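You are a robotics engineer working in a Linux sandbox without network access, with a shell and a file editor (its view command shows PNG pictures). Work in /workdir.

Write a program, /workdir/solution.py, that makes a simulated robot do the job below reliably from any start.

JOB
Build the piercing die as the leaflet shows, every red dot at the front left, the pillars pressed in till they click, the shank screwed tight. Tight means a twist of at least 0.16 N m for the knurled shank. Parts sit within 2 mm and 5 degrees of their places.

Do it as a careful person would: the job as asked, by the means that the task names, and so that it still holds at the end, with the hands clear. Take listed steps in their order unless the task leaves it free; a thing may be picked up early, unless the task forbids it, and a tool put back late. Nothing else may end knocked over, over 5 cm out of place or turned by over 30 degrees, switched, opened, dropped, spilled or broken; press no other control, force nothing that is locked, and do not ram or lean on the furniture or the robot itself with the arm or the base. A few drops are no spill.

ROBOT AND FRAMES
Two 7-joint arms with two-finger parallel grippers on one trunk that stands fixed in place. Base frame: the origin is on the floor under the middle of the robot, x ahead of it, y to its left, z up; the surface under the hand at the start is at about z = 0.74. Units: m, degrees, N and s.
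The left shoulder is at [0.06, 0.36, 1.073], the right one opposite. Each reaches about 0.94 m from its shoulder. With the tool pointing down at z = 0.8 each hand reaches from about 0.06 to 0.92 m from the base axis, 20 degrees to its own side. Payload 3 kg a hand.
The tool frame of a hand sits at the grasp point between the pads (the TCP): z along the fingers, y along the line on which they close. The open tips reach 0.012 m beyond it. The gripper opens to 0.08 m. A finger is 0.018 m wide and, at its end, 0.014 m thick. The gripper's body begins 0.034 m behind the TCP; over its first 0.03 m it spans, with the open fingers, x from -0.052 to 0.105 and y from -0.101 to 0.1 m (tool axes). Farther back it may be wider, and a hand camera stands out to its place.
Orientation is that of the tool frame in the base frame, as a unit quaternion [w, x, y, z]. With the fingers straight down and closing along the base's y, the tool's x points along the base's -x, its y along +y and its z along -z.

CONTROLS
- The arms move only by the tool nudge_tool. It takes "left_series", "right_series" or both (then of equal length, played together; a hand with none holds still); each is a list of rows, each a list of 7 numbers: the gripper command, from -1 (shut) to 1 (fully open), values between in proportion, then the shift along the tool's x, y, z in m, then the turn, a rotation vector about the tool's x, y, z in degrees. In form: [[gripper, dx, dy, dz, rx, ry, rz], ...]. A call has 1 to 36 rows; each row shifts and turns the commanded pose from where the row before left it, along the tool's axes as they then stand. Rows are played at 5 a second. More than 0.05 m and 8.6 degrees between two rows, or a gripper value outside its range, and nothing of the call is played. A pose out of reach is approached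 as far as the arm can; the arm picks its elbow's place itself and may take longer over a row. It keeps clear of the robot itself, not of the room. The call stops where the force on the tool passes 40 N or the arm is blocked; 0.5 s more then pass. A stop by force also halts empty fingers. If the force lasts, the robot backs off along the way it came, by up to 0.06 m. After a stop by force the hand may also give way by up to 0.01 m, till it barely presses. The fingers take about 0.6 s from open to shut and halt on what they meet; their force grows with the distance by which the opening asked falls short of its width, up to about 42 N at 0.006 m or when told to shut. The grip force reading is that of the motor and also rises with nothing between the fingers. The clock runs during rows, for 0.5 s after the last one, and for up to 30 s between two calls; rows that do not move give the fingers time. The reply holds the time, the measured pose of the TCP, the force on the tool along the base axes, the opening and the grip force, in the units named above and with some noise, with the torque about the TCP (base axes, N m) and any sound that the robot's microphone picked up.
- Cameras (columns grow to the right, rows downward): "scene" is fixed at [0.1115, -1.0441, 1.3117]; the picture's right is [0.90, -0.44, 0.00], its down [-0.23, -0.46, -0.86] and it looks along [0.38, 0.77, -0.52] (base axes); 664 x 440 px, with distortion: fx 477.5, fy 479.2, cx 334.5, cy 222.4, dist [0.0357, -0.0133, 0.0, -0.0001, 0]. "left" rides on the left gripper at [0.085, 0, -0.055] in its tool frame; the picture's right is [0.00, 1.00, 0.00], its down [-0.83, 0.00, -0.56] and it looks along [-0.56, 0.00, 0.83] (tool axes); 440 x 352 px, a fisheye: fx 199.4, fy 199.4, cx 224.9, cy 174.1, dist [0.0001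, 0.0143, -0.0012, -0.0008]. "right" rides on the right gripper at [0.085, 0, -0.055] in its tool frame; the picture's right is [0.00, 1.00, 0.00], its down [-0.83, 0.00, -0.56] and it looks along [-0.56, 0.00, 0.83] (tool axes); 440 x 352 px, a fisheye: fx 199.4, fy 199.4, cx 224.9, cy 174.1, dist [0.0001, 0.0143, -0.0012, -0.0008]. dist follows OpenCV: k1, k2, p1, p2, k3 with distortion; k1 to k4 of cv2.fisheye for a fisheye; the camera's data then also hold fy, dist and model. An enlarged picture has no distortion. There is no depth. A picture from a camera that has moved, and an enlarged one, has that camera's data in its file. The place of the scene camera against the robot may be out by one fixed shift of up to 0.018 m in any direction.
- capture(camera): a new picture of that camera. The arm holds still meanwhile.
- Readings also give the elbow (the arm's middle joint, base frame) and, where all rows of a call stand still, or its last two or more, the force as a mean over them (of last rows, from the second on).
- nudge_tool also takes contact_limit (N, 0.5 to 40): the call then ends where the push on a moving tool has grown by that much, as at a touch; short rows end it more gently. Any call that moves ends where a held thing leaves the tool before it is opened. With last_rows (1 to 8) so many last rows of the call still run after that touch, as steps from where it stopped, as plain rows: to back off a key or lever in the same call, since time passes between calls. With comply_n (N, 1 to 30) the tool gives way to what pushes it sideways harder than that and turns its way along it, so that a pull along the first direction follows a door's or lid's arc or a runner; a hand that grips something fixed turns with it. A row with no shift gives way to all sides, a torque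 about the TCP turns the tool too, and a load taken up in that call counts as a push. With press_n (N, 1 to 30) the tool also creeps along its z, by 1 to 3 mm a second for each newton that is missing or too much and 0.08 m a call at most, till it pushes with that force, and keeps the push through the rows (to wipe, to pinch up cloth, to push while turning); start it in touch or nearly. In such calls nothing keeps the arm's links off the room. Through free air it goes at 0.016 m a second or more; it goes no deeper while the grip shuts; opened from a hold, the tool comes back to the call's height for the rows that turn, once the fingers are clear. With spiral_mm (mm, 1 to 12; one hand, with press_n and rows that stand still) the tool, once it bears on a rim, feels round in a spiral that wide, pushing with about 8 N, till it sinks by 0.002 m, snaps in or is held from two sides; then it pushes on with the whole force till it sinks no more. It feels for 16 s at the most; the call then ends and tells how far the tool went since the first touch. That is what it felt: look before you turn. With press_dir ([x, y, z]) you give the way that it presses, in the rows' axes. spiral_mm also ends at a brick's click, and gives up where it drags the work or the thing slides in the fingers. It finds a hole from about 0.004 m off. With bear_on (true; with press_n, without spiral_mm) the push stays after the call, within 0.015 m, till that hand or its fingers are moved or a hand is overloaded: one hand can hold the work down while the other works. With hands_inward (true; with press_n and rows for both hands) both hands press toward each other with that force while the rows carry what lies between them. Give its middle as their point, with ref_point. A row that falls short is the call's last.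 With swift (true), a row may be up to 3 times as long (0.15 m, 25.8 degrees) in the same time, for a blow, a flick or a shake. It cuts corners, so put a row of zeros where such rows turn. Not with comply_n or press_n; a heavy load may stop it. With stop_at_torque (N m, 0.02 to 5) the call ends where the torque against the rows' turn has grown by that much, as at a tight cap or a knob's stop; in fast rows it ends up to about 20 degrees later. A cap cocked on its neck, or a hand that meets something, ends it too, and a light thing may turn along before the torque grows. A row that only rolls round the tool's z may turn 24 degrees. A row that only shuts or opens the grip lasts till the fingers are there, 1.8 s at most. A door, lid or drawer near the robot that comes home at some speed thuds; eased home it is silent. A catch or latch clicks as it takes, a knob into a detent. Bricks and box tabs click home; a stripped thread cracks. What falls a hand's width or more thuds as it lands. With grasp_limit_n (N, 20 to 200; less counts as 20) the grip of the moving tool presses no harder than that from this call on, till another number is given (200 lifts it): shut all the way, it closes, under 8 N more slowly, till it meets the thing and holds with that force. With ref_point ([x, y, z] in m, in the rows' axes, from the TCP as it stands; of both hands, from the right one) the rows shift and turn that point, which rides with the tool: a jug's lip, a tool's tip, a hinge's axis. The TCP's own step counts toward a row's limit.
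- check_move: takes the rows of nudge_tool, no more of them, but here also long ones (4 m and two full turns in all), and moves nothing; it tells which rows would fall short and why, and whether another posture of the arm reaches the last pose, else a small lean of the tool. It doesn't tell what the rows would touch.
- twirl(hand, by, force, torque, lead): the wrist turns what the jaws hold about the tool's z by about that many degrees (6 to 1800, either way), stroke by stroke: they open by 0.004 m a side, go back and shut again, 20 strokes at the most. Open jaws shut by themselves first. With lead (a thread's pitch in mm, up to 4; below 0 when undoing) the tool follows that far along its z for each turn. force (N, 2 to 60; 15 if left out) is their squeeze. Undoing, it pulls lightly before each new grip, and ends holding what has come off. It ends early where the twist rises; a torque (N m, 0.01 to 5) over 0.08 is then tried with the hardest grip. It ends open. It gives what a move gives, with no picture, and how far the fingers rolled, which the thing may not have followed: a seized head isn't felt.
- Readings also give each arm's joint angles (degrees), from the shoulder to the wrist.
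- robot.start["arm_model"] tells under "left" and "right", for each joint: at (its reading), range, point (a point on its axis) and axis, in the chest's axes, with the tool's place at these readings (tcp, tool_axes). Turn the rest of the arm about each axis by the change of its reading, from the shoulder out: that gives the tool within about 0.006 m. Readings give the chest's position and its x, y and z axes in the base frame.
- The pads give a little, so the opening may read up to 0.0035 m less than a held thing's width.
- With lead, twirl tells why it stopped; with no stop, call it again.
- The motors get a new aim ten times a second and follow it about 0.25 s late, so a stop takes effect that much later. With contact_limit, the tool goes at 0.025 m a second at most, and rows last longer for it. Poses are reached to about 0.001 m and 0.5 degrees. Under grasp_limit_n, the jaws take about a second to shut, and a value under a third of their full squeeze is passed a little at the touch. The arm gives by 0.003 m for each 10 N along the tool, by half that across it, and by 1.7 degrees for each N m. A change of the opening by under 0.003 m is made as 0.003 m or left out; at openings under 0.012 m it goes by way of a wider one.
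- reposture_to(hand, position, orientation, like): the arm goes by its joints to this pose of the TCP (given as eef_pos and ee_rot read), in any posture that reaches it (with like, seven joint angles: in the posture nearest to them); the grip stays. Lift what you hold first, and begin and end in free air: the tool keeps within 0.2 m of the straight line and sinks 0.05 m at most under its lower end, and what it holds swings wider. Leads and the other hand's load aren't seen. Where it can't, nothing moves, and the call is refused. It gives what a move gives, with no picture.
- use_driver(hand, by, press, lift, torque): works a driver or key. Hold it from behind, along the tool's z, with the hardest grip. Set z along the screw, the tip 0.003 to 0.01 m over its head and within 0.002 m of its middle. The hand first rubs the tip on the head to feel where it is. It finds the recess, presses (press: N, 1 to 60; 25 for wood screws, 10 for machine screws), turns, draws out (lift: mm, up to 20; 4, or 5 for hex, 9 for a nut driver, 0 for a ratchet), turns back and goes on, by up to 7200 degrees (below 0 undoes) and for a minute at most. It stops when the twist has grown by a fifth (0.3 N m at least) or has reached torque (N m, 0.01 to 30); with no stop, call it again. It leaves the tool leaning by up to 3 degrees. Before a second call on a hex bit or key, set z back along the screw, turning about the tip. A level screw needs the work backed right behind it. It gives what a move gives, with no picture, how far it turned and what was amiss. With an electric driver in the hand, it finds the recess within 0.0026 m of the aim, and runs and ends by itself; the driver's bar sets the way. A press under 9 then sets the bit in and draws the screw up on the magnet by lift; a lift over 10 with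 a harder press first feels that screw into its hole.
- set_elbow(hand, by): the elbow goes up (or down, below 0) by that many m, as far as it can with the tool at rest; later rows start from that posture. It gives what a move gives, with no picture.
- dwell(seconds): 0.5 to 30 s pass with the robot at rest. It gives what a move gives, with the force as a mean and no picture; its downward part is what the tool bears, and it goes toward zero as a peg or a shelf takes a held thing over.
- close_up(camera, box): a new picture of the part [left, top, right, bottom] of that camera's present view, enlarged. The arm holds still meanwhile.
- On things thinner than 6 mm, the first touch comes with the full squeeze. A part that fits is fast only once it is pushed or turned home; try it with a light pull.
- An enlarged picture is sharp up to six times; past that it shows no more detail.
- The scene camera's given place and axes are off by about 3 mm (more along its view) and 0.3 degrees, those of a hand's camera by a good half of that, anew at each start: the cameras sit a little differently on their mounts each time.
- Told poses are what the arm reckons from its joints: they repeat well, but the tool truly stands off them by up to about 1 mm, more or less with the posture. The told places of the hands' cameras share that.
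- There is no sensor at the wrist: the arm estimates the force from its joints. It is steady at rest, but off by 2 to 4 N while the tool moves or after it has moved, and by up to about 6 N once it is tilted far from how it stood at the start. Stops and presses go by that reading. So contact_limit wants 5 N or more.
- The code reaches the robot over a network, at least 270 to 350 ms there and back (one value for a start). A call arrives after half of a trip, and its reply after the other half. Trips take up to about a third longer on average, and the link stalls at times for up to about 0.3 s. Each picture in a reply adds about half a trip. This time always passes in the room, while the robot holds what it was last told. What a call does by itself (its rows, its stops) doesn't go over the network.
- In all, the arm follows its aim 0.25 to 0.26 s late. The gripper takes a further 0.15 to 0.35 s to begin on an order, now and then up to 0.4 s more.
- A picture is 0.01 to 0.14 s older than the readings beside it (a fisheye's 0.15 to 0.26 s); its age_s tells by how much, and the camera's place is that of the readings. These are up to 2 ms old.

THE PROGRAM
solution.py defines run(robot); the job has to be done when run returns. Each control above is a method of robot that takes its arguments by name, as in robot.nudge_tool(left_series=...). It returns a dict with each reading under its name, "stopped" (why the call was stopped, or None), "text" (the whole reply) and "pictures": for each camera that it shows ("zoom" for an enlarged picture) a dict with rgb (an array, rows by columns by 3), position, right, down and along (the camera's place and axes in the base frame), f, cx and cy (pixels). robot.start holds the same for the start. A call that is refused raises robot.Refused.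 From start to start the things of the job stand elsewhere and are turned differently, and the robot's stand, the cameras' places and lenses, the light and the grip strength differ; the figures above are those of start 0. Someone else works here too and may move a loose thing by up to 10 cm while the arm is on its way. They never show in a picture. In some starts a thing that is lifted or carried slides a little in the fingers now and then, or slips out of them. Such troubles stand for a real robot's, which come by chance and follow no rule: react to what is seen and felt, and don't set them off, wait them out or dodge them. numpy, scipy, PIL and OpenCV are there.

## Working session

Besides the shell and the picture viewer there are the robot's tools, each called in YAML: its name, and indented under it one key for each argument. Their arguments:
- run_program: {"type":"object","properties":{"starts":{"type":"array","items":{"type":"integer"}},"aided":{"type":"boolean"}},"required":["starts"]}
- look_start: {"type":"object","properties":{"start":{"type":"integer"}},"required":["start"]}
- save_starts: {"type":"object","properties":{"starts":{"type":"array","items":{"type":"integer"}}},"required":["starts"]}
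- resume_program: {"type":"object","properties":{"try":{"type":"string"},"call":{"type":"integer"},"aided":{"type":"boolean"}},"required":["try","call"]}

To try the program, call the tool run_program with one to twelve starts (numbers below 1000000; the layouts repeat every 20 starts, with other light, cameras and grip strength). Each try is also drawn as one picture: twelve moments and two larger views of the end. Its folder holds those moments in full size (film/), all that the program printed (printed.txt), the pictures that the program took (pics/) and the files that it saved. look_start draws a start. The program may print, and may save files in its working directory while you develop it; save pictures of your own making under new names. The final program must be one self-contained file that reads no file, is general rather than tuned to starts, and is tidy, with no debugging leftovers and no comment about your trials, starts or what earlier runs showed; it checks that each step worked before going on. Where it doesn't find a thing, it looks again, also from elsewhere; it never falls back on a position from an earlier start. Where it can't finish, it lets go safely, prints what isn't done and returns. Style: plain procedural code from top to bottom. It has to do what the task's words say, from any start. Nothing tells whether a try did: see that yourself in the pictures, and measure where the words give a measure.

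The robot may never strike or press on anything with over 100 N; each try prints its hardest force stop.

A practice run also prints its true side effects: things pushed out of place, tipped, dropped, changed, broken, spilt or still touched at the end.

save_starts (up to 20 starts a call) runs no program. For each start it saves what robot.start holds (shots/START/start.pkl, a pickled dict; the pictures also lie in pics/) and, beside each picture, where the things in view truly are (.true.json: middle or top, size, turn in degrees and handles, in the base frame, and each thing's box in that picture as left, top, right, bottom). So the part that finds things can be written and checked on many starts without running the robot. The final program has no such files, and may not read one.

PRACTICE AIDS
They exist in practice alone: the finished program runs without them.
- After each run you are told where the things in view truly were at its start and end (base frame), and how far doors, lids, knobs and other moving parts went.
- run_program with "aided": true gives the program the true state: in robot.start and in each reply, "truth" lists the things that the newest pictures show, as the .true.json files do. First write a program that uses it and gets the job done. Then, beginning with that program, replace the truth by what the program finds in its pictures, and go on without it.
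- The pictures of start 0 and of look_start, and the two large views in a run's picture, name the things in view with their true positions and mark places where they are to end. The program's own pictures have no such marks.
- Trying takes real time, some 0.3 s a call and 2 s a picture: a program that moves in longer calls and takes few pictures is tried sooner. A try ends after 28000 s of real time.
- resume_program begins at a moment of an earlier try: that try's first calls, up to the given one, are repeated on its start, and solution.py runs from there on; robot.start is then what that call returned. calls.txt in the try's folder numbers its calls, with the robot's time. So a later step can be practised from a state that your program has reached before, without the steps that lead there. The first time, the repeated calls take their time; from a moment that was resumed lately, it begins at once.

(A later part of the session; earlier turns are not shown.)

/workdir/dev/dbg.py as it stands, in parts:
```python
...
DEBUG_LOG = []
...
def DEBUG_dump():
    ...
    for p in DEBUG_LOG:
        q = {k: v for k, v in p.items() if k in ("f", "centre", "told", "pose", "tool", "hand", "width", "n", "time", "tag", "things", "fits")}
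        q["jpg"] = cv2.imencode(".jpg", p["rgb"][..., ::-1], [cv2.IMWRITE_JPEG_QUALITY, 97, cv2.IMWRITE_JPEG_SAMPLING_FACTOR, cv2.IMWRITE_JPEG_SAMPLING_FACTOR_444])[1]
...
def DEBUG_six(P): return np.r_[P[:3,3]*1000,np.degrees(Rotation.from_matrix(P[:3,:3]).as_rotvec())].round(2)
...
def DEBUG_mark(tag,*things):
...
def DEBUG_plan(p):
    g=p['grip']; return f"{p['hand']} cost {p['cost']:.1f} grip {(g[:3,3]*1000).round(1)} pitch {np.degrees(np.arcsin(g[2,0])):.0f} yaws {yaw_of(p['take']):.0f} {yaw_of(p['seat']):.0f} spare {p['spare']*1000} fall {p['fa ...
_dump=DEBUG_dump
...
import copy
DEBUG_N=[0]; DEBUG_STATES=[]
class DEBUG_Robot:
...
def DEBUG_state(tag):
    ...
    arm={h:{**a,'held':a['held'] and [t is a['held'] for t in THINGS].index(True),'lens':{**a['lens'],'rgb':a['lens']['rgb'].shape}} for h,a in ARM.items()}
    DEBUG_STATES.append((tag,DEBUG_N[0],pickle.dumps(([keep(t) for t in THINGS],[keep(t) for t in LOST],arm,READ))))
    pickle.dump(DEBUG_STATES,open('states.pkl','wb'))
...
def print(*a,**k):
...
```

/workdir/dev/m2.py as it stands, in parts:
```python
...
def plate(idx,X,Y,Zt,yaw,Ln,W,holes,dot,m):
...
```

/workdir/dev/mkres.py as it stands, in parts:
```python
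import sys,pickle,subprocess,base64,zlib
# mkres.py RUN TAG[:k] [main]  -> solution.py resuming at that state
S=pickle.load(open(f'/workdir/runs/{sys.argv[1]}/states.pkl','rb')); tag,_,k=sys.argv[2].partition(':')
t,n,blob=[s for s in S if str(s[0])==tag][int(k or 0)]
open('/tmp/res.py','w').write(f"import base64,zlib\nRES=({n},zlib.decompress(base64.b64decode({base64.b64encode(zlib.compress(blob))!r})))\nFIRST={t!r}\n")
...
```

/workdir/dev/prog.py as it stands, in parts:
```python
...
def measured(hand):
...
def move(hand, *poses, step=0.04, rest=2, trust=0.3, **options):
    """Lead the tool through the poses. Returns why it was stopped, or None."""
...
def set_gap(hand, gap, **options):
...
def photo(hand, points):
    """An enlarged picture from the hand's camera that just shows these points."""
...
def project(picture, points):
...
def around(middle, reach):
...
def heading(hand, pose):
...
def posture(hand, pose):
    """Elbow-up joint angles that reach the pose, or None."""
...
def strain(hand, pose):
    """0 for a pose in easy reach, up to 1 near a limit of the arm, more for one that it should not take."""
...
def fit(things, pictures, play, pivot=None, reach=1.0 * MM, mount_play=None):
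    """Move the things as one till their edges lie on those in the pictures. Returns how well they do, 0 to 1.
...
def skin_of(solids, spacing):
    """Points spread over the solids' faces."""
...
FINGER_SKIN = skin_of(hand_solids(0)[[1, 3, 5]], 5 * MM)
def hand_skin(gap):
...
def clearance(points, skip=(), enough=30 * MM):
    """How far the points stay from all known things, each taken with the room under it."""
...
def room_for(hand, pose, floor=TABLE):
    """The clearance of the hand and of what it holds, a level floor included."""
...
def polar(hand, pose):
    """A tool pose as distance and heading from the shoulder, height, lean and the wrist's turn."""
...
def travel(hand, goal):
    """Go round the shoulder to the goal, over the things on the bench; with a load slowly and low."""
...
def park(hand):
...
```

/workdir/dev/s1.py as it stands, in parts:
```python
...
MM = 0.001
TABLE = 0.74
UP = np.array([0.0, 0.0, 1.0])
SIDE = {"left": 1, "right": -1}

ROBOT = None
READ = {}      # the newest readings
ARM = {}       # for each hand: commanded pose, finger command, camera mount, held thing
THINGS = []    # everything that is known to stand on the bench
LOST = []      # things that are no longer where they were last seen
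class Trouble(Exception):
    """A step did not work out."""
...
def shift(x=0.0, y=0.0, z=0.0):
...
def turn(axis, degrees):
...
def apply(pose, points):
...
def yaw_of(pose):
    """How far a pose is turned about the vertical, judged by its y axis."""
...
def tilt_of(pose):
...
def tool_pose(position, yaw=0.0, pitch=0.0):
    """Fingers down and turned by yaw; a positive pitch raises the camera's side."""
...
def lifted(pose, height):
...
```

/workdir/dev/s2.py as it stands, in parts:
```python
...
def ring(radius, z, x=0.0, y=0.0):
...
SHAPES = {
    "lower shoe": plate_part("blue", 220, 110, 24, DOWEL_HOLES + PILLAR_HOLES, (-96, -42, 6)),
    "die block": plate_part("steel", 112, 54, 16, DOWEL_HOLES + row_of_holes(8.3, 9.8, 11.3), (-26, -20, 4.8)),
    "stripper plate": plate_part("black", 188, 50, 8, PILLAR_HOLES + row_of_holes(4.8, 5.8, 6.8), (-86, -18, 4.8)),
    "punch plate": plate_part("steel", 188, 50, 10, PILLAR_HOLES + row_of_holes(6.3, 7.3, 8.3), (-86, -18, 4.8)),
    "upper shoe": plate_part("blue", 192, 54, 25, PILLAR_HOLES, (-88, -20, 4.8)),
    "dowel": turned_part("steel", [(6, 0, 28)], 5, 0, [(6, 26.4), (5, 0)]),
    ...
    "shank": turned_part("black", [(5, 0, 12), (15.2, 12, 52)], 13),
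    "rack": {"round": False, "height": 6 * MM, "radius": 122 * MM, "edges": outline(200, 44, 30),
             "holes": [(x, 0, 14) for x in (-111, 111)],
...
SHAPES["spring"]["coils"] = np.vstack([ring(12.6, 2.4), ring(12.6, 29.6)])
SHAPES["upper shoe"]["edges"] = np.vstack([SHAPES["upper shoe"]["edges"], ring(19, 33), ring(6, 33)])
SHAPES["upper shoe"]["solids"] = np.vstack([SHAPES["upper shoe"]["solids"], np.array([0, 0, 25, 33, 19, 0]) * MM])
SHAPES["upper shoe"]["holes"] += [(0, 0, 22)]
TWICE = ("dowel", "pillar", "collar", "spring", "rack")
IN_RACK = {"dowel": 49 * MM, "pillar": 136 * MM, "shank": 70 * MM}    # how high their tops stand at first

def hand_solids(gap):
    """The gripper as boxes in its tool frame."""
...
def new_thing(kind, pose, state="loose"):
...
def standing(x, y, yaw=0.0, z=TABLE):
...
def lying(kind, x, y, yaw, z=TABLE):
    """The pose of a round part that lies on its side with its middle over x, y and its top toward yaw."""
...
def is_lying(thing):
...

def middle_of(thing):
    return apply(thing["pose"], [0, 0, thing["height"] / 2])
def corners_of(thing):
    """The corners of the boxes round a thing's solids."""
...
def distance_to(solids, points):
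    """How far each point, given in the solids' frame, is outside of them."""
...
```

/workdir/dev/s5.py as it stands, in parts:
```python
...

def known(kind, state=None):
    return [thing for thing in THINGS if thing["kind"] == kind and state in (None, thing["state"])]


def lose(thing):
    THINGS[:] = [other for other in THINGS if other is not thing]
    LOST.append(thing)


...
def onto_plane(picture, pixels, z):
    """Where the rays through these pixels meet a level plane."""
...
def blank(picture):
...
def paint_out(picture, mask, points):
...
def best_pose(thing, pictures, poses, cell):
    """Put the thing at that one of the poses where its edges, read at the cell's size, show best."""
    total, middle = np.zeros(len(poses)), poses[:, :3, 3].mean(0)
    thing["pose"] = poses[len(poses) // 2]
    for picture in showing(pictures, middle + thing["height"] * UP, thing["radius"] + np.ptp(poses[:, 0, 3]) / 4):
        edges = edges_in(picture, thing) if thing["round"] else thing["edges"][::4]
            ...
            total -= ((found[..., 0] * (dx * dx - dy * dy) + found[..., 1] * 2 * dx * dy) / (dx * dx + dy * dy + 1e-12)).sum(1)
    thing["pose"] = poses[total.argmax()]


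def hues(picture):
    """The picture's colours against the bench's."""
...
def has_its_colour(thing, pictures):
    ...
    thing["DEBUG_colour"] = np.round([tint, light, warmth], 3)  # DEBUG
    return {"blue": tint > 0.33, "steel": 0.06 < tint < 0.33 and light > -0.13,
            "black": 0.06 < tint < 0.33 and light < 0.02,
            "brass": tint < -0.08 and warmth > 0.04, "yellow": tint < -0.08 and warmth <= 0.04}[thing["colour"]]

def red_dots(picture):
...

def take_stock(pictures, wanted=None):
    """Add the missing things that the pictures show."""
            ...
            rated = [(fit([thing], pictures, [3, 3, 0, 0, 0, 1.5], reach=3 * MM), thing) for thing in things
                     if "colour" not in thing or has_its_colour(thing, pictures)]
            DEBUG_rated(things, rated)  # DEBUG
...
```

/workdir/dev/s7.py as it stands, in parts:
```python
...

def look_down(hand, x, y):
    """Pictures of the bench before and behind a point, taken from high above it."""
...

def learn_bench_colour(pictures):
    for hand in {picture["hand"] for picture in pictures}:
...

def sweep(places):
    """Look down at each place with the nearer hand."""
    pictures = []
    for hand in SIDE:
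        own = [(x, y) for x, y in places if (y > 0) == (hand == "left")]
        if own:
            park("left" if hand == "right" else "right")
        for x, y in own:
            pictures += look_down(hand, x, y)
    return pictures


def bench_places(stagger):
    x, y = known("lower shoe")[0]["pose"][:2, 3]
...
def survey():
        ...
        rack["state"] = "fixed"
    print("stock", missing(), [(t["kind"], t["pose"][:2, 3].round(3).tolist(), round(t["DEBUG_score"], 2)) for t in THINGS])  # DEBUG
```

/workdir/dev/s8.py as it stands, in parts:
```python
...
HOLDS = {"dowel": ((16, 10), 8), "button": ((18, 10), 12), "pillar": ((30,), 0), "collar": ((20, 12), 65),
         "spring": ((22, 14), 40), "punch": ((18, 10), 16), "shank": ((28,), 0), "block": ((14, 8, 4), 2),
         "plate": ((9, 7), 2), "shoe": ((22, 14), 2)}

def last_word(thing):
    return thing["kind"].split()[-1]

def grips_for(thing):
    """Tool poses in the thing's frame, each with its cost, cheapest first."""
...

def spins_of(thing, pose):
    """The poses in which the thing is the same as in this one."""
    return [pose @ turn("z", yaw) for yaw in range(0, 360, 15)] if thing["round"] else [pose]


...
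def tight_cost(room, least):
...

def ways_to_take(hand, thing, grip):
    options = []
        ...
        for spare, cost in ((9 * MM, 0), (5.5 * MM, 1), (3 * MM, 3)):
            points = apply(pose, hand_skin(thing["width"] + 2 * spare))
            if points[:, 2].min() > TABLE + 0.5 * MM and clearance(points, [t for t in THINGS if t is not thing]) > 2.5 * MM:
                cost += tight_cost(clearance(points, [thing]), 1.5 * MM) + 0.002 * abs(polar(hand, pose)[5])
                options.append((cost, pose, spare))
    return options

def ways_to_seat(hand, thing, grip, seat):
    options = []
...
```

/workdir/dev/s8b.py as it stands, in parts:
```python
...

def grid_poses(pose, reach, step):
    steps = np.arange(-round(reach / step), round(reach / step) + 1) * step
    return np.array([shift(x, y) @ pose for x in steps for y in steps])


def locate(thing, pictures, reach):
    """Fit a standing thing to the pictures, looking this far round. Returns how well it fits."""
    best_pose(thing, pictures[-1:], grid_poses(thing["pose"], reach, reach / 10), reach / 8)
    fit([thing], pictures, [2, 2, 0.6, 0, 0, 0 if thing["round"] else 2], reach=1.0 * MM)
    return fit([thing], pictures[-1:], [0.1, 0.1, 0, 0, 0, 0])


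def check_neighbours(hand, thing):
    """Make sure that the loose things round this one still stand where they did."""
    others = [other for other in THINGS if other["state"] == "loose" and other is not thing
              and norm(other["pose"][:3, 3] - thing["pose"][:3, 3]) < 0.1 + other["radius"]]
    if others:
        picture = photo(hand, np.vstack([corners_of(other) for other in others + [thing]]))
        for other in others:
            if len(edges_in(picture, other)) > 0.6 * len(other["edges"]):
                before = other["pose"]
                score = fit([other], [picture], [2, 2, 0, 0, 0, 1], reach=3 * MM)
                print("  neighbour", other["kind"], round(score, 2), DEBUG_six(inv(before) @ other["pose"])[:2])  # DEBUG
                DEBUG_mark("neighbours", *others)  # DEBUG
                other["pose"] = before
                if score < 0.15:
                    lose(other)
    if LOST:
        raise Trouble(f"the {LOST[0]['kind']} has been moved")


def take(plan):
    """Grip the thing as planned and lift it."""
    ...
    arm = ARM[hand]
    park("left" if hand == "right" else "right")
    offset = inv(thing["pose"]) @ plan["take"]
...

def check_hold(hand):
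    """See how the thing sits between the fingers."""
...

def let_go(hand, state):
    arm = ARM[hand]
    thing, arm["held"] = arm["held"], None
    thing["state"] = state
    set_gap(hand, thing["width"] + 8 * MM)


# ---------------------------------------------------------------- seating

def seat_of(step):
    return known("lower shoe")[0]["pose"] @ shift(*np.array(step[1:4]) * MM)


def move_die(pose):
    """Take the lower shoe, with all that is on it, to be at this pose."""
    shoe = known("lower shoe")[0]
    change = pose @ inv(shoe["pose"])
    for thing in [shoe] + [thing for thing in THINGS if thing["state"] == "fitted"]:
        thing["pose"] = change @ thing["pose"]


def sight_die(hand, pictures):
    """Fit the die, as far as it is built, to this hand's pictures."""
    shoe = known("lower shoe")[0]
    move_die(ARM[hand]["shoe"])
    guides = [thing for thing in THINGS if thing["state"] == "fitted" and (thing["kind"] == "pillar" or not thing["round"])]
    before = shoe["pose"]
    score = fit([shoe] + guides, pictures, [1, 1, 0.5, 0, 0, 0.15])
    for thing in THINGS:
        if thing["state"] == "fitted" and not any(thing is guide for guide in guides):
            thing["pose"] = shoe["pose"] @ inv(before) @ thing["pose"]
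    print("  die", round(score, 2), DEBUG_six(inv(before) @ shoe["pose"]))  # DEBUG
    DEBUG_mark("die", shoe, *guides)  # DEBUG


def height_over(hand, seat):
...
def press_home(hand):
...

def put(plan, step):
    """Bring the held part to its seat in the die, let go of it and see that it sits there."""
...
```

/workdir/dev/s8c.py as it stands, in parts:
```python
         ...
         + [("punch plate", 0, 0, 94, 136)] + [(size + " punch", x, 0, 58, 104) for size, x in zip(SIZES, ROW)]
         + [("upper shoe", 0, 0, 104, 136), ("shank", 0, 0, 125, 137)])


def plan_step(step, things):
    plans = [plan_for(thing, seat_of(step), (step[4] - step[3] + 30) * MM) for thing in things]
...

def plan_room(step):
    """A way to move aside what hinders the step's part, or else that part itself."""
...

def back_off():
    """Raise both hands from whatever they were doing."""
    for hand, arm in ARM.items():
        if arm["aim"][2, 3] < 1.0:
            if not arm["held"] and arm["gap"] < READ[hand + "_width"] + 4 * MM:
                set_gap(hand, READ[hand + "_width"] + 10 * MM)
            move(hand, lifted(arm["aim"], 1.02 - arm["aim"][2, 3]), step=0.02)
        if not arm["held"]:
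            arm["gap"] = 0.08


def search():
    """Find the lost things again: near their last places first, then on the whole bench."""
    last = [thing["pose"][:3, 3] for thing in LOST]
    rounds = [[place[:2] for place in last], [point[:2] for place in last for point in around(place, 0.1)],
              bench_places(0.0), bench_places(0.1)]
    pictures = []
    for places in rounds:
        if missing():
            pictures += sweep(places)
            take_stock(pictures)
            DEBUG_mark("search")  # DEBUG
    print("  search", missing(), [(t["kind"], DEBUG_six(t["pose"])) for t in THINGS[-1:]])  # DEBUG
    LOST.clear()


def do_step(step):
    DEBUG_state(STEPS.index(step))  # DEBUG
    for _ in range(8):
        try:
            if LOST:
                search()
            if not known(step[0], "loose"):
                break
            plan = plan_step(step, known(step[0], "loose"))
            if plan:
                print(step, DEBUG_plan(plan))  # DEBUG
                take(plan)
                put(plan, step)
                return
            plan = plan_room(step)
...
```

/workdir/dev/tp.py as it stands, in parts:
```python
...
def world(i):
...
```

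View /tmp/a.png

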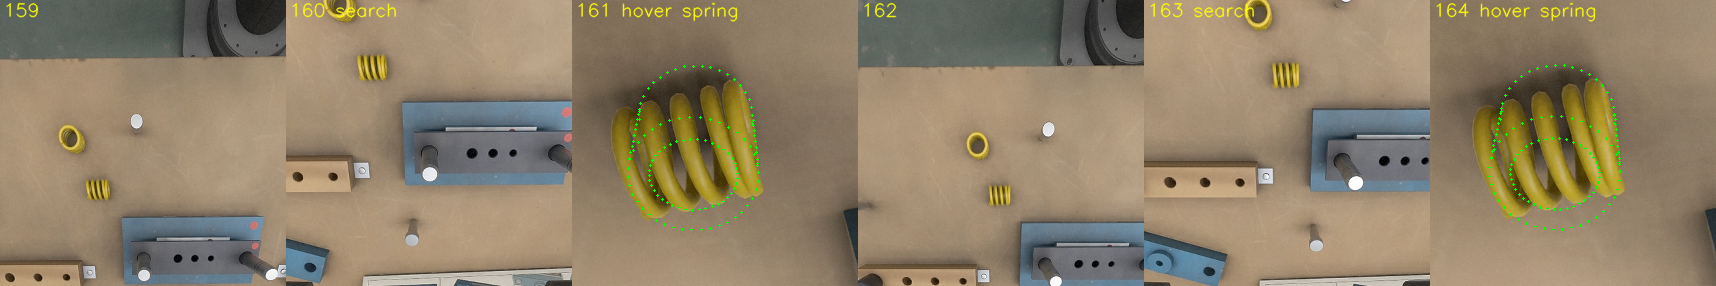

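```bash
cd /workdir/dev; cp -r /workdir/dev /workdir/dev_bak1; python3 - <<'E'
def sub(f,a,b,c=1):
    s=open(f).read(); assert a in s,(f,a); open(f,'w').write(s.replace(a,b,c))
sub('s1.py','SIDE = {"left": 1, "right": -1}\n','SIDE = {"left": 1, "right": -1}\nOTHER = {"left": "right", "right": "left"}\n')
sub('s2.py','192, 54, 25, PILLAR','192, 54, 22, PILLAR')
sub('s2.py','ring(19, 33), ring(6, 33)','ring(19, 32), ring(6, 32)')
sub('s2.py','[0, 0, 25, 33, 19, 0]','[0, 0, 22, 32, 19.5, 0]')
sub('s2.py','"rack": {"round": False, "height"','"rack": {"round": False, "colour": "wood", "height"')
sub('s2.py','IN_RACK = {','EITHER_END_UP = ("dowel", "button", "collar", "spring")\nIN_RACK = {')
sub('s2.py','''def middle_of(thing):''','''def is_level(thing):
    return tilt_of(thing["pose"]) < 0.5


def last_word(thing):
    return thing["kind"].split()[-1]


def middle_of(thing):''')
sub('s5.py','''     if "colour" not in thing or has_its_colour(thing, pictures)]''','''     if thing["kind"] == "rack" or has_its_colour(thing, pictures)]''')
sub('s5.py','''    THINGS[:] = [other for other in THINGS if other is not thing]
    LOST.append(thing)''','''    THINGS[:] = [other for other in THINGS if other is not thing]
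    thing["state"] = "loose"
    LOST.append(thing)''')
sub('s5.py','''read at the cell's size, show best."""
    total, middle = np.zeros(len(poses)), poses[:, :3, 3].mean(0)''','''read at the cell's size, show best. Returns how well."""
    total, count, middle = np.zeros(len(poses)), 10, poses[:, :3, 3].mean(0)''')
sub('s5.py','''middle + thing["height"] * UP, thing["radius"] + np.ptp(poses[:, 0, 3]) / 4):''','''middle + thing["height"] / 2 * thing["pose"][:3, 2],
                           thing["radius"] + thing["height"] / 2 + np.ptp(poses[:, 0, 3]) / 4):''')
sub('s5.py','''    thing["pose"] = poses[total.argmax()]
''','''            count += len(edges)
    thing["pose"] = poses[total.argmax()]
    return total.max() / count
''')
sub('s5.py','''    return {"blue": tint > 0.33, "steel": 0.06 < tint < 0.33 and light > -0.13,
            "black": 0.06 < tint < 0.33 and light < 0.02,
            "brass": tint < -0.08 and warmth > 0.04, "yellow": tint < -0.08 and warmth <= 0.04}[thing["colour"]]''','''    low, high = TINTS[thing["colour"]]
    return low < tint < high and {"blue": True, "steel": light > -0.13, "black": light < 0.02,
                                  "brass": warmth > 0.04, "yellow": warmth <= 0.04}[thing["colour"]]''')
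sub('s5.py','''

def known(''','''# By how much each colour is bluer than the bench, at least and at most.
TINTS = {"blue": (0.33, 9), "steel": (0.06, 0.33), "black": (0.06, 0.33),
         "brass": (-9, -0.08), "yellow": (-9, -0.08), "wood": (-9, -0.08)}


def known(''')
sub('s5.py','def take_stock(pictures, wanted=None):','''def grid_poses(pose, reach, step):
    steps = np.arange(-round(reach / step), round(reach / step) + 1) * step
    poses = np.tile(pose, (len(steps) ** 2, 1, 1))
    poses[:, :2, 3] += np.dstack(np.meshgrid(steps, steps)).reshape(-1, 2)
    return poses


def take_stock(pictures, wanted=None):''')
s=open('s7.py').read()
a=s.index('def look_down'); b=s.index('def learn_bench')
s=s[:a]+'''def go_above(hand, x, y):
    """Bring the hand's camera high above a point of the bench, or as near to that as it gets."""
    pose = tool_pose([x + 0.07, y, 1.07], 0, 10)
    away = np.r_[pose[:2, 3] - ARM[hand]["points"][0][:2], 0]
    park(OTHER[hand])
    for step in (0, 2, -2, 4, -4, 6, -6, 8, -8, *range(-10, -60, -3)):
        goal = shift(*(step * 0.01 * away / norm(away))) @ pose
        if strain(hand, goal) < 0.8:
            travel(hand, goal)
            return


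def nearer_hand(y):
    return "left" if y > 0 else "right"


'''+s[b:]
a=s.index('def sweep'); b=s.index('def bench_places')
s=s[:a]+'''def sweep(places):
    """Pictures of the bench before and behind each place, taken with the nearer hand."""
    pictures = []
    for x, y in sorted(places, key=lambda place: nearer_hand(place[1])):
        go_above(nearer_hand(y), x, y)
        pictures += [photo(nearer_hand(y), around([x + ahead, y, TABLE], 0.21)) for ahead in (-0.09, 0.13)]
    return pictures


'''+s[b:]
s=s.replace('park("left" if hand == "right" else "right")','park(OTHER[hand])')
s=s.replace('''    print("stock"''','''    for kind in SHAPES:
        if kind not in ("rack", "leaflet"):
            LOST.extend(new_thing(kind, known("lower shoe")[0]["pose"]) for _ in range(1 + (kind in TWICE) - len(known(kind))))
    print("stock"''')
open('s7.py','w').write(s)
open('s7b.py','w').write('''# ---------------------------------------------------------------- finding a thing that was moved or has fallen

def tinted(picture, colour):
    """1 where the picture has this colour and no known thing accounts for it."""
    red, _, blue = np.moveaxis(hues(picture), 2, 0)
    low, high = TINTS[colour]
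    mask = np.float32((blue - red > low) & (blue - red < high))
    for thing in THINGS:
        if TINTS[thing.get("colour", colour)] == TINTS[colour]:
            for solid in thing["solids"] + np.array([0, 0, 0, 1, 1.5, 0]) * MM:
                paint_out(picture, mask, apply(thing["pose"], skin_of([solid], max(solid[4:].max() / 3, 5 * MM))))
        for x, y, radius in thing.get("holes", []):
            paint_out(picture, mask, apply(thing["pose"], ring(radius, thing["height"] / MM, x, y)[:, :3]))
    return mask


def resting_place(picture, pixel, radius):
    """Where a ball that shows at this pixel would lie on the bench or on a known thing."""
    for z in np.arange(TABLE + 0.14, TABLE + radius, -2 * MM):
        place = onto_plane(picture, pixel, z)
        if clearance(place + [[0, 0, 0], [0, 0, -radius]], enough=radius) < 0 < clearance(place, enough=radius):
            return place[0] + MM * UP
    return onto_plane(picture, pixel, TABLE + radius)[0]


def stray_places(thing, pictures):
    """The places where a patch of about the round thing's colour and size shows."""
    places = []
    for picture in pictures:
        mask = cv2.morphologyEx(tinted(picture, thing["colour"]), cv2.MORPH_OPEN, np.ones((3, 3)))
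        mask = cv2.morphologyEx(mask, cv2.MORPH_CLOSE, np.ones((5, 5)))
        _, _, stats, middles = cv2.connectedComponentsWithStats(np.uint8(mask))
        for (left, top, width, height, area), pixel in zip(stats[1:], middles[1:]):
            scale = picture["f"] / apply(inv(picture["pose"]), onto_plane(picture, pixel, TABLE))[0, 2]
            share = area / (scale ** 2 * thing["width"] * thing["height"])
            inside = min(left, top) > 0 and left + width < mask.shape[1] and top + height < mask.shape[0]
            if inside and 0.12 < share < 3 and max(width, height) < 1.5 * scale * (thing["height"] + thing["width"]):
                places.append(resting_place(picture, pixel, thing["radius"]))
    return places


def stray_dots(thing, pictures):
    """The places of the red dots that belong to no known plate."""
    places = []
    for picture in pictures:
        dots = [project(picture, apply(other["pose"], other["dot"])) for other in THINGS if "dot" in other]
        places += [resting_place(picture, pixel, thing["height"]) for pixel in red_dots(picture)
                   if all(norm(pixel - dot) > 6 for dot in dots)]
    return places


def overlap(thing, pictures):
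    """How well the round thing's outline agrees with the patch of its colour, 0 to 1."""
    shares = []
    for picture in pictures:
        outside = blank(picture)
        for solid in thing["solids"]:
            paint_out(picture, outside, apply(thing["pose"], skin_of([solid], 4 * MM)))
        if "tinted" not in picture:
            picture["tinted"] = cv2.morphologyEx(tinted(picture, thing["colour"]), cv2.MORPH_OPEN, np.ones((3, 3)))
        near = cv2.erode(outside, np.ones((25, 25))) == 0
        patch = picture["tinted"] * near
        shares.append((patch * (1 - outside)).sum() / (np.maximum(patch, 1 - outside).sum() + 1))
    return float(np.mean(shares))


def round_guesses(thing, pictures, place):
    """The likeliest poses of a round thing near a place, standing or lying."""
    floor, reach = place[2] - thing["radius"], 8 * MM + thing["height"] / 4
    yaws = np.arange(0, 180 if last_word(thing) in EITHER_END_UP else 360, 0.3 / (thing["height"] + 0.01))
    rated = []
    for pose in [standing(*place[:2], z=floor)] + [lying(thing["kind"], *place[:2], yaw, floor) for yaw in yaws]:
        rated.append((best_pose(thing, pictures, grid_poses(pose, reach, 1.5 * MM), 1.5 * MM), thing["pose"]))
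    best = sorted(rated[1:], key=lambda entry: -entry[0])[:4]
    return [pose for _, pose in rated[:1] + best] + [flipped(thing, best[0][1])]


def flat_guesses(thing, pictures, place):
    """The likeliest poses of a plate whose dot is near a place, level on the bench or propped on something."""
    picture, found = pictures[0], []
    pixel = min(red_dots(picture) + [np.array([-999, -999])], key=lambda pixel: norm(pixel - project(picture, place)))
    for heights, pitches, rolls in (((0,), (0,), (0,)), (range(0, 49, 8), (-16, -8, 0, 8, 16), (-24, -12, 0, 12, 24))):
        rated = []
        for height in heights:
            dot = onto_plane(picture, pixel, TABLE + thing["height"] + height * MM)[0]
            for lean in [turn("y", pitch) @ turn("x", roll) @ shift(*-thing["dot"]) for pitch in pitches for roll in rolls]:
                poses = np.array([shift(*dot) @ turn("z", yaw) for yaw in np.arange(0, 360, 1.2)]) @ lean
                rated.append((best_pose(thing, pictures, poses, 2.5 * MM), thing["pose"]))
        found += [pose for _, pose in sorted(rated, key=lambda entry: -entry[0])[:3]]
    return found


def flipped(thing, pose):
    return pose @ shift(z=thing["height"]) @ turn("x", 180)


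def settle(thing):
    """Take a thing that is all but level on the bench to be just so."""
    x, y, z = middle_of(thing)
    axis = thing["pose"][:3, 2]
    if is_lying(thing):
        rest = lying(thing["kind"], x, y, np.degrees(np.arctan2(axis[1], axis[0])))
    else:
        rest = standing(x, y, yaw_of(thing["pose"]))
    if abs(apply(rest, [0, 0, thing["height"] / 2])[2] - z) < 3.5 * MM and norm(rest[:3, 2] - axis) < 0.03 + 0.1 * thing["round"]:
        thing["pose"] = rest


def inspect(thing, place, former=None):
    """Look closely at a place from two sides, and see if and how the thing is there."""
    hand, pictures = nearer_hand(place[1]), []
    reach = thing["height"] / 2 + 0.035 if thing["round"] else thing["radius"] * (2 if former is None else 1.2)
    for aside in (-0.08, 0.08):
        go_above(hand, place[0] - aside / 3, place[1] + aside)
        pictures.append(photo(hand, around(place, reach)))
    poses = [former] if former is not None else (round_guesses if thing["round"] else flat_guesses)(thing, pictures, place)
    rated = []
    for pose in poses:
        thing["pose"] = pose
        for near in (3 * MM, 1.2 * MM):
            play = [3, 3, 3, 4, 4, 4] if former is None else [2, 2, 0, 0, 0, 0]
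            score = fit([thing], pictures, play, pivot=shift(*middle_of(thing)), reach=near)
        cover = overlap(thing, pictures) if thing["round"] else 0.5
        rated.append((score * (0.5 + cover), thing["pose"]))
        print("   guess", round(score, 2), round(cover, 2), (middle_of(thing) * 1000).round(1), thing["pose"][:3, 2].round(2))  # DEBUG
    score, thing["pose"] = max(rated, key=lambda entry: entry[0])
    DEBUG_mark("inspect " + thing["kind"], thing); DEBUG_LOG[-1]["place"] = place  # DEBUG
    if former is None:
        settle(thing)
    return score > (0.3 if former is None else 0.42)


def search(thing):
    """Find a lost thing again: where it stood, then round where it was last seen, then on the whole bench."""
    last, front = middle_of(thing), known("lower shoe")[0]["pose"][0, 3] - 0.25
    found = thing["kind"] in IN_RACK and "stood" in thing and inspect(
        thing, apply(thing["stood"], [0, 0, thing["height"] / 2]), thing["stood"])
    for places in ([last[:2]], around(last, 0.13)[:, :2], bench_places(0.0), bench_places(0.1)):
        if found:
            break
        tried = []
        strays = (stray_places if thing["round"] else stray_dots)(thing, sweep(places))
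        for place in sorted(strays, key=lambda place: norm(place - last)):
            if not found and len(tried) < 6 and front < place[0] < front + 0.7 and all(norm(place - old) > 0.02 for old in tried):
                tried.append(place)
                found = inspect(thing, place)
    print("  search", thing["kind"], found, DEBUG_six(thing["pose"]))  # DEBUG
    if found:
        THINGS.append(thing)
        LOST[:] = [other for other in LOST if other is not thing]
    else:
        thing.update(pose=shift(*last), sought=True)


''')

s=open('s8.py').read()
a=s.index('def last_word'); b=s.index('def grips_for')
s=s[:a]+'''def tips_beyond(thing, pitch):
    """How far the fingers reach down beyond the grasp point at this pitch: their corners, or on a round part's axis."""
    c, s = np.cos(np.radians(pitch)), abs(np.sin(np.radians(pitch)))
    return (min(12 / c, 8 / (s + 1e-9)) if thing["round"] and not is_lying(thing) else 12 * c + 9 * s) * MM


def side_grips(thing):
    """Grips on a lying part. The cheap ones, across its foot, leave its top free for the other hand."""
    found = []
    foot = min(thing["height"] / 2, thing["height"] - 24 * MM)
    radius = next(solid[4] for solid in thing["solids"] if solid[3] > foot)
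    for rank, beyond in enumerate((min(radius - 1.8 * MM, 11 * MM), min(radius - 3.2 * MM, 7 * MM))):
        for pitch in (0, 10, -10, 20, -20, 30, -30, 40, -40):
            reach = shift(z=beyond) @ turn("y", pitch) @ shift(z=-tips_beyond(thing, pitch) / np.cos(np.radians(pitch)))
            reach = shift(z=beyond - tips_beyond(thing, pitch)) @ turn("y", pitch)
            ways = [(0 if pitch >= 0 else 6, foot, 0, 2 * radius, 0)]
            ways += [(6, thing["height"] / 2, yaw, 2 * radius, 0) for yaw in (0, 180)]
            if thing["height"] < 0.06:
                ways += [(8, thing["height"] / 2, yaw, thing["height"], x) for yaw in (90, -90) for x in (0, 6 * MM, -6 * MM)]
            for cost, along, yaw, width, x in ways:
                pose = shift(z=along) @ turn("y", 90) @ turn("z", yaw) @ shift(x) @ reach
                found.append((cost + 2 * rank + (abs(pitch) / 15) ** 1.5 + 100 * abs(x), pose, width))
    return found


def top_grips(thing):
    found = []
    heavy = {"shoe": 3.0, "block": 1.0}.get(last_word(thing), 0.5)
    offsets = (0,) if thing["round"] else (0, -11, 11, -22, 22, -33, 33)
    for rank, depth in enumerate(depth for depth in HOLDS[last_word(thing)][0] if depth * MM < thing["height"]):
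        for pitch in (0, 8, -8, 16, -16, 24, -24, 32, -32, 40, -40):
            z = thing["height"] - depth * MM + tips_beyond(thing, pitch)
            cost = 3 * rank + (abs(pitch) / 12) ** 1.5 + 0.1 * (pitch < 0) + 8 * (thing["kind"] == "shank" and pitch != 0)
            found += [(cost + heavy * (offset / 14) ** 2, tool_pose([offset * MM, 0, z], yaw, pitch), thing["width"])
                      for offset in offsets for yaw in ((0,) if thing["round"] else (0, 180))]
    return found


'''+s[s.index('def spins_of'):]
s=s.replace('''            reach = shift(z=beyond) @ turn("y", pitch) @ shift(z=-tips_beyond(thing, pitch) / np.cos(np.radians(pitch)))\n''','')
s=s.replace('''    return [pose @ turn("z", yaw) for yaw in range(0, 360, 15)] if thing["round"] else [pose]
''','''    if not thing["round"]:
        return [pose]
    if abs(pose[2, 2]) > 0.5:
        return [pose @ turn("z", yaw) for yaw in range(0, 360, 15)]
    ends = [pose, flipped(thing, pose)] if last_word(thing) in EITHER_END_UP else [pose]
    return [end @ turn("z", np.degrees(np.arctan2(-end[2, 1], -end[2, 0]))) for end in ends]
''')
s=s.replace('def ways_to_take(hand, thing, grip):','def ways_to_take(hand, thing, grip, width):').replace('hand_skin(thing["width"] + 2 * spare)','hand_skin(width + 2 * spare)').replace('options.append((cost, pose, spare))','options.append((cost, pose, width + 2 * spare))')
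a=s.index('def ways_to_seat')
s=s[:a]+'''def ways_to_seat(hand, thing, grip, width, seat, slack=0.0):
    options = []
    if thing["kind"] == "shank" and seat[2, 3] > TABLE + 0.1 and tilt_of(grip @ turn("y", 180)) > 3:
        return options
    for frame in spins_of(thing, seat):
        points = apply(frame @ grip, hand_skin(width + 8 * MM))
        for fall in (*range(0, 20, 2), *range(20, 70, 4)):
            if fall > HOLDS[last_word(thing)][1] * (seat[2, 3] > TABLE + 4 * MM and seat[2, 2] > 0.9):
                break
            if clearance(points + fall * MM * UP, [thing]) > 1.5 * MM - slack and points[:, 2].min() > TABLE + 0.5 * MM - slack:
                room = clearance(points + (fall + 12) * MM * UP, [thing])
                cost = tight_cost(room, 5 * MM - slack) + 0.2 * np.sqrt(fall) + 0.002 * abs(polar(hand, frame @ grip)[5])
                options.append((cost, frame @ grip, fall * MM))
                break
    return options


def plan_for(thing, seats, rise):
    """The best way to take the thing so that it can be put at one of the seats, or None; a lying part needs no seat."""
    best = {"cost": 30.0}
    for cost, grip, width in sorted((side_grips if is_lying(thing) else top_grips)(thing), key=lambda entry: entry[0]):
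        for hand in SIDE:
            own = cost + (hand == "left")
            taking = own < best["cost"] and cheapest(hand, ways_to_take(hand, thing, grip, width), 0.09, best["cost"] - own)
            if not taking:
                continue
            seating = (0, grip, 0) if is_lying(thing) else cheapest(
                hand, [way for seat in seats for way in ways_to_seat(hand, thing, grip, width, seat)],
                rise, best["cost"] - own - taking[0])
            if seating:
                best = {"cost": own + taking[0] + seating[0], "hand": hand, "thing": thing, "grip": grip,
                        "width": width, "take": taking[1], "gap": taking[2]}
    return best if "hand" in best else None


def way_from_grip(hand, seats, rise):
    """For the held part the best of these seats, turned as suits the hand, and its fall from there; or None."""
    arm = ARM[hand]
    ways = [way for seat in seats
            for way in ways_to_seat(hand, arm["held"], inv(arm["grip"]), arm["width"], seat, slack=1.2 * MM)]
    best = cheapest(hand, ways, rise, 99)
    return best and (best[1] @ arm["grip"], best[2])


def plan_meeting(hand):
    """Poses for the hand that holds a part crosswise and for the other one to take it by its top, or None."""
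    arm, other = ARM[hand], OTHER[hand]
    thing, skin = arm["held"], hand_skin(arm["held"]["width"] + 14 * MM)
    grips = []
    for depth in (26, 20, 16, 13, 11, 9, 7):
        if depth <= HOLDS[last_word(thing)][0][0] and len(grips) < 6:
            poses = [arm["grip"] @ tool_pose([0, 0, thing["height"] + (12 - depth) * MM], yaw) for yaw in range(0, 360, 20)]
            grips = [pose for pose in poses if distance_to(hand_solids(arm["width"]), apply(pose, skin)).min() > 2.5 * MM]
    x = known("lower shoe")[0]["pose"][0, 3]
    for z in np.arange(0.82, 1.05, 0.02):
        options = []
        for place in [(x - back, y, z) for back in (0.1, 0.14) for y in (0, -0.07, 0.07)]:
            for pose in [tool_pose(place, -SIDE[hand] * yaw, pitch) for yaw in (90, 70) for pitch in (-45, -55)]:
                if room_for(hand, pose) > 15 * MM and strain(hand, pose) < 0.5:
                    for grip in grips:
                        ends = [pose @ grip, pose @ grip @ shift(z=-0.06)]
                        points = np.vstack([apply(end, skin) for end in ends])
                        if min(clearance(points), points[:, 2].min() - TABLE) > 15 * MM:
                            options.append((0.002 * abs(polar(other, ends[0])[5] + 45 * SIDE[other]), ends[0], pose))
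        best = cheapest(other, options, 0.04, 0.9)
        if best:
            return best[2], best[1]
    return None


'''
open('s8.py','w').write(s)

s=open('s8b.py').read()
a=s.index('def grid_poses'); b=s.index('def check_neighbours')
s=s[:a]+'''def locate(thing, pictures, reach):
    """Fit a thing to the pictures, looking this far round. Raises if the last one does not show it there."""
    before = thing["pose"]
    best_pose(thing, pictures[-1:], grid_poses(before, reach, reach / 10), reach / 8)
    play = [2, 2, 0.6, 0, 0, 0 if thing["round"] else 2] if is_level(thing) else [2, 2, 1, 1.5, 1.5, 2]
    fit([thing], pictures, play, pivot=shift(*middle_of(thing)), reach=1.0 * MM if is_level(thing) else 2 * MM)
    score = fit([thing], pictures[-1:], [0.1, 0.1, 0, 0, 0, 0])
    print("  look", round(score, 2), DEBUG_six(inv(before) @ thing["pose"]))  # DEBUG
    DEBUG_mark("look " + thing["kind"], thing)  # DEBUG
    if score < 0.22:
        thing["pose"] = before
        lose(thing)
        raise Trouble(f"the {thing['kind']} is not where it was")


'''+s[b:]
s=s.replace('''                score = fit([other], [picture], [2, 2, 0, 0, 0, 1], reach=3 * MM)
                print("  neighbour", other["kind"], round(score, 2), DEBUG_six(inv(before) @ other["pose"])[:2])  # DEBUG
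''','''                score = fit([other], [picture], [2, 2, 0, 0, 0, 1], pivot=shift(*middle_of(other)), reach=3 * MM)
                print("  neighbour", other["kind"], round(score, 2), DEBUG_six(inv(before) @ other["pose"])[:2])  # DEBUG
''')
s=s.replace('''                    lose(other)
    if LOST:
        raise Trouble(f"the {LOST[0]['kind']} has been moved")''','''                    lose(other)
                    raise Trouble(f"the {other['kind']} has been moved")''')
a=s.index('def take('); b=s.index('def check_hold')
s=s[:a]+'''def close_on(hand, thing, grip, width):
    """Shut the fingers on a thing that is to lie in them like this. Returns whether it is there."""
    set_gap(hand, 0.0)
    if abs(READ[hand + "_width"] - width + 1.0 * MM) > 3.5 * MM:
        return False
    ARM[hand].update(held=thing, grip=grip, width=READ[hand + "_width"], sight=None)
    thing["state"] = "held"
    return True


def take(plan):
    """Grip the thing as planned and lift it."""
    hand, thing = plan["hand"], plan["thing"]
    arm = ARM[hand]
    print("take", thing["kind"], DEBUG_plan(plan))  # DEBUG
    park(OTHER[hand])
    thing["pose"] = plan["take"] @ inv(plan["grip"])
    tips = apply(plan["take"], hand_skin(0.04)[:2 * len(FINGER_SKIN)])[:, 2].min()
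    depth = corners_of(thing)[:, 2].max() - tips
    arm["gap"] = min(plan["gap"], 0.08)
    travel(hand, lifted(plan["take"], depth + 0.06))
    pictures = [snapshot(hand, thing, 14 * MM)]
    locate(thing, pictures, 8 * MM)
    check_neighbours(hand, thing)
    if move(hand, lifted(thing["pose"] @ plan["grip"], depth + 8 * MM), step=0.015, contact_limit=12):
        raise Trouble(f"the hand met something above the {thing['kind']}")
    pictures.append(snapshot(hand, thing))
    locate(thing, pictures, 3 * MM)
    goal = thing["pose"] @ plan["grip"]
    if move(hand, goal, step=0.005, contact_limit=9) and measured(hand)[2, 3] > goal[2, 3] + 3 * MM:
        lose(thing)
        raise Trouble(f"the fingers met something beside the {thing['kind']}")
    grip, miss = inv(plan["grip"]), apply(inv(goal), measured(hand)[:3, 3])
    thing["stood"] = thing["pose"]
    if not close_on(hand, thing, shift(-miss[0], 0, -miss[2]) @ grip, plan["width"]):
        lose(thing)
        raise Trouble(f"the fingers did not close on the {thing['kind']}")
    check_hold(hand)
    rise = next((rise for rise in np.arange(0.016, 0.06, 0.004) if room_for(hand, lifted(arm["aim"], rise)) > 12 * MM), 0.06)
    move(hand, lifted(arm["aim"], rise), step=0.01)


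'''+s[b:]
a=s.index('def let_go'); b=s.index('# ---------------------------------------------------------------- seating')
s=s[:a]+'''def let_go(hand, state):
    arm = ARM[hand]
    thing, arm["held"] = arm["held"], None
    thing["state"] = state
    set_gap(hand, arm["width"] + 9 * MM)


def hand_over(hand):
    """Pass a part that is held crosswise to the other hand, which takes it by its top. Returns whether it could."""
    arm, other = ARM[hand], OTHER[hand]
    thing, meeting = arm["held"], plan_meeting(hand)
    if not meeting:
        return False
    print("hand over", hand, DEBUG_six(meeting[0]), DEBUG_six(inv(arm["grip"]) @ inv(meeting[0]) @ meeting[1]), READ["time"])  # DEBUG
    DEBUG_state("meet")  # DEBUG
    grip = inv(meeting[1]) @ meeting[0] @ arm["grip"]
    travel(hand, meeting[0])
    check_hold(hand)
    goal = thing["pose"] @ inv(grip)
    ARM[other]["gap"] = thing["width"] + 14 * MM
    travel(other, goal @ shift(z=-0.06))
    stopped = move(other, goal, step=0.006, contact_limit=8)
    if stopped or not close_on(other, thing, grip, thing["width"]):
        set_gap(other, thing["width"] + 14 * MM)
        move(other, goal @ shift(z=-0.06), step=0.01)
        park(other)
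        return False
    let_go(hand, "held")
    move(hand, arm["aim"] @ shift(z=-0.06), step=0.01)
    park(hand)
    check_hold(other)
    return True


'''+s[b:]
a=s.index('def put(')
s=s[:a]+'''def put(hand, step, seat, fall):
    """Bring the held part to its seat in the die, let go of it and see that it sits there."""
    arm = ARM[hand]
    thing, spin, entry = arm["held"], inv(seat_of(step)) @ seat, (step[4] - step[3]) * MM
    print("put", step, hand, round(yaw_of(seat @ inv(arm["grip"]))), fall, READ["time"], len(DEBUG_LOG))  # DEBUG
    move_die(arm["shoe"])
    travel(hand, lifted(seat_of(step) @ spin @ inv(arm["grip"]), entry + 22 * MM))
    pictures = []
    for height in (6 * MM, None):
        check_hold(hand)
        pictures.append(photo(hand, around(lifted(seat_of(step), entry)[:3, 3], 0.05 if thing["round"] else 0.12)))
        sight_die(hand, pictures)
        if height:
            move(hand, lifted(seat_of(step) @ spin @ inv(arm["grip"]), entry + height), step=0.01)
    seat = seat_of(step) @ spin
    DEBUG_state("seat")  # DEBUG
    arm["heard"] = ""
    went = lower_into(hand, seat, 6 * MM if thing["kind"] == "shank" else fall or -1.5 * MM, entry)
    print("  went", went)  # DEBUG
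    if thing["kind"] == "pillar":
        print("  click", press_home(hand), DEBUG_six(inv(seat) @ thing["pose"])[:3])  # DEBUG
    if thing["kind"] == "shank":
        DEBUG_state("screw")  # DEBUG
        screw_tight(hand)
    let_go(hand, "fitted")
    thing["pose"] = seat
    move(hand, lifted(arm["aim"], 0.03), step=0.01)
    pictures = [snapshot(hand, thing, 10 * MM)]
    move(hand, lifted(arm["aim"], 0.05))
    pictures.append(snapshot(hand, thing, 10 * MM))
    best_pose(thing, pictures, np.array([lifted(seat, z * MM) for z in np.arange(-25, 25, 0.5)]), 1 * MM)
    score = fit([thing], pictures, [1, 1, 3, 0, 0, 0 if thing["round"] else 1], reach=1.0 * MM)
    print("  after", thing["kind"], round(score, 2), DEBUG_six(inv(seat_of(step)) @ thing["pose"])[:3])  # DEBUG
    DEBUG_mark("after", thing)  # DEBUG
    thing["pose"] = seat


def set_down(hand, seat):
    """Put the held part on the bench in this pose."""
    arm = ARM[hand]
    thing = arm["held"]
    print("set down", thing["kind"], DEBUG_six(seat), READ["time"])  # DEBUG
    travel(hand, lifted(seat @ inv(arm["grip"]), 0.03))
    check_hold(hand)
    move(hand, lifted(seat, -2 * MM) @ inv(arm["grip"]), step=0.003, contact_limit=7)
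    let_go(hand, "loose")
    thing["pose"] = seat
    move(hand, lifted(arm["aim"], 0.04), step=0.015)


'''
open('s8b.py','w').write(s)

s=open('s8c.py').read()
s=s.replace('("shank", 0, 0, 125, 137)','("shank", 0, 0, 125.5, 137)')
a=s.index('def plan_step'); b=s.index('def plan_room')
s=s[:a]+'''def rise_for(step):
    return (step[4] - step[3] + 25) * MM


def plan_step(step, things):
    plans = [plan_for(thing, [seat_of(step)], rise_for(step)) for thing in things]
    return min(filter(None, plans), key=lambda plan: plan["cost"], default=None)


def free_spots(thing, on_its_side=False):
    """A few poses on the bench that have room round them and are handy for an arm."""
    x, y = known("lower shoe")[0]["pose"][:2, 3]
    skin, spots, chosen = skin_of(thing["solids"], 12 * MM), [], []
    for place in [(x + dx, y + dy) for dx in np.arange(-0.19, 0.12, 0.02) for dy in np.arange(-0.51, 0.52, 0.03)]:
        hand = nearer_hand(place[1])
        away = norm(place - ARM[hand]["points"][0][:2])
        if on_its_side:
            middle = heading(hand, shift(*place)) - 45 * SIDE[hand]
            poses = [lying(thing["kind"], *place, middle + yaw) for yaw in (-75, 75)]
        else:
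            poses = [standing(*place, yaw) for yaw in ((0,) if thing["round"] else (-90, 0))]
        for pose in poses:
            points = apply(pose, skin)
            room = clearance(points, [thing], 0.07)
            edge = points[:, 0].min() - x + 0.22
            if room > 0.025 and edge > 0 and norm(place - thing.get("stood", thing["pose"])[:2, 3]) > 0.04:
                spots.append((abs(away - 0.5) - 4 * room - 2 * min(edge, 0.06) + 0.1 * abs(place[1] - y), pose))
    for _, pose in sorted(spots, key=lambda entry: entry[0]):
        if len(chosen) < 6 and all(np.abs(pose - old).max() > 0.06 for old in chosen):
            chosen.append(pose)
    return chosen


def plan_aside(thing):
    """A way to move the thing to a free spot, or None."""
    return plan_for(thing, free_spots(thing), 0.05)


'''+s[b:]
a=s.index('def back_off')
s=s[:a]+'''def back_off():
    """Raise the empty hands from whatever they were doing."""
    for hand, arm in ARM.items():
        if not arm["held"]:
            if arm["aim"][2, 3] < 1.0:
                if arm["gap"] < READ[hand + "_width"] + 4 * MM and READ[hand + "_width"] > 4 * MM:
                    set_gap(hand, READ[hand + "_width"] + 10 * MM)
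                move(hand, lifted(arm["aim"], 1.02 - arm["aim"][2, 3]), step=0.02)
            arm["gap"] = 0.08


def is_crosswise(hand):
    """Whether the held part's axis lies across the fingers."""
    return ARM[hand]["held"]["round"] and ARM[hand]["grip"][2, 2] > -0.66


def put_aside(hand):
    way = way_from_grip(hand, free_spots(ARM[hand]["held"], is_crosswise(hand)), 0.05)
    if not way:
        raise Trouble(f"there is no room to put the {ARM[hand]['held']['kind']} down")
    set_down(hand, way[0])


def go_on_with(step):
    """Do the next thing that the step needs. Returns whether the step is done."""
    for hand, arm in ARM.items():
        if arm["held"]:
            if is_crosswise(hand):
                if not hand_over(hand):
                    put_aside(hand)
                return False
            way = arm["held"]["kind"] == step[0] and way_from_grip(hand, [seat_of(step)], rise_for(step))
            if way:
                put(hand, step, *way)
            else:
                put_aside(hand)
            return bool(way)
    things = known(step[0], "loose")
    for thing in LOST:
        if not thing.get("sought") or (thing["kind"] == step[0] and not things):
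            DEBUG_state("search")  # DEBUG
            search(thing)
            return False
    plan = plan_step(step, things) or plan_room(step)
    if not plan:
        raise Trouble(f"there is no way to grip the {step[0]}")
    take(plan)
    return False


def do_step(step):
    DEBUG_state(STEPS.index(step))  # DEBUG
    troubles = 0
    for _ in range(30):
        try:
            DEBUG_step[0] = STEPS.index(step)  # DEBUG
            if troubles < 7 and go_on_with(step):
                return
            if any(thing.get("sought") and thing["kind"] == step[0] for thing in LOST) and not known(step[0], "loose"):
                troubles += 4
        except Trouble as trouble:
            troubles += 1
            print(f"Trying again, as {trouble}.")
            print("   at", READ["time"], "pic", len(DEBUG_LOG), [DEBUG_six(t["pose"]) for t in LOST])  # DEBUG
            back_off()
    raise Trouble(f"the {step[0]} could not be brought to its place")
'''
open('s8c.py','w').write(s)
sub('dbg.py',''' yaws {yaw_of(p['take']):.0f} {yaw_of(p['seat']):.0f} spare {p['spare']*1000} fall {p['fall']*1000} t=''',''' yaw {yaw_of(p['take']):.0f} gap {p['gap']*1000:.0f} t=''')
sub('dbg.py','"tag", "things", "fits")','"tag", "things", "fits", "place")')
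sub('dbg.py','DEBUG_N=[0];','DEBUG_N=[0]; DEBUG_step=[0];')
sub('dbg.py','(tag,DEBUG_N[0],pickle','(tag,DEBUG_N[0],tag if isinstance(tag,int) else DEBUG_step[0],pickle')
sub('mkres.py',"t,n,blob=[s for s in S if str(s[0])==tag][int(k or 0)]","e=[s for s in S if str(s[0])==tag][int(k or 0)]; n,t,blob=e[1],e[2] if len(e)>3 else e[0],e[-1]")
E
./build.sh; cat > /tmp/l.py <<'E'
import sys; sys.path.insert(0,'/workdir/dev')
from tp import *
world(3)
for kind in ('spring','small button','small punch','pillar','dowel','shank'):
    t=known(kind)[0]; old=t['pose']; t['pose']=lying(kind,.53,-.43,20)
    t0=time.time(); p=plan_for(t,[],0); print(kind,DEBUG_plan(p),round(time.time()-t0,1))
    for h in SIDE:
        ARM[h].update(held=t,grip=inv(p['grip']),width=p['width']); t['state']='held'; t0=time.time()
        m=plan_meeting(h); print('  ',h,m and (six(m[0])[:3],round(yaw_of(m[0])),six(p['grip']@inv(m[0])@m[1])[2],round(yaw_of(m[1])),posture(h,m[0]).round(),posture(OTHER[h],m[1]).round()),round(time.time()-t0,1),is_crosswise(h))
        ARM[h]['held']=None
    t['pose']=old; t['state']='loose'
E
python3 /tmp/l.py
```

```text
spring right cost 9.0 grip [-1.  6. 16.] pitch -0 yaw -70 gap 50 t=0 pic 0 0.8
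   left None 0.9 True
   right None 1.0 True
small button right cost 9.2 grip [-6.8  0.  13. ] pitch -0 yaw -70 gap 44 t=0 pic 0 0.8
   left None 0.9 True
   right None 1.0 TrueTraceback (most recent call last):
  File "/tmp/l.py", line 6, in <module>
    t0=time.time(); p=plan_for(t,[],0); print(kind,DEBUG_plan(p),round(time.time()-t0,1))
                                                   ~~~~~~~~~~^^^
  File "/workdir/dev/prog.py", line 1821, in DEBUG_plan
    g=p['grip']; return f"{p['hand']} cost {p['cost']:.1f} grip {(g[:3,3]*1000).round(1)} pitch {np.degrees(np.arcsin(g[2,0])):.0f} yaw {yaw_of(p['take']):.0f} gap {p['gap']*1000:.0f} t={READ['time']:.0f} pic {len(DEBUG_LOG)}"
      ~^^^^^^^^
TypeError: 'NoneType' object is not subscriptable
```

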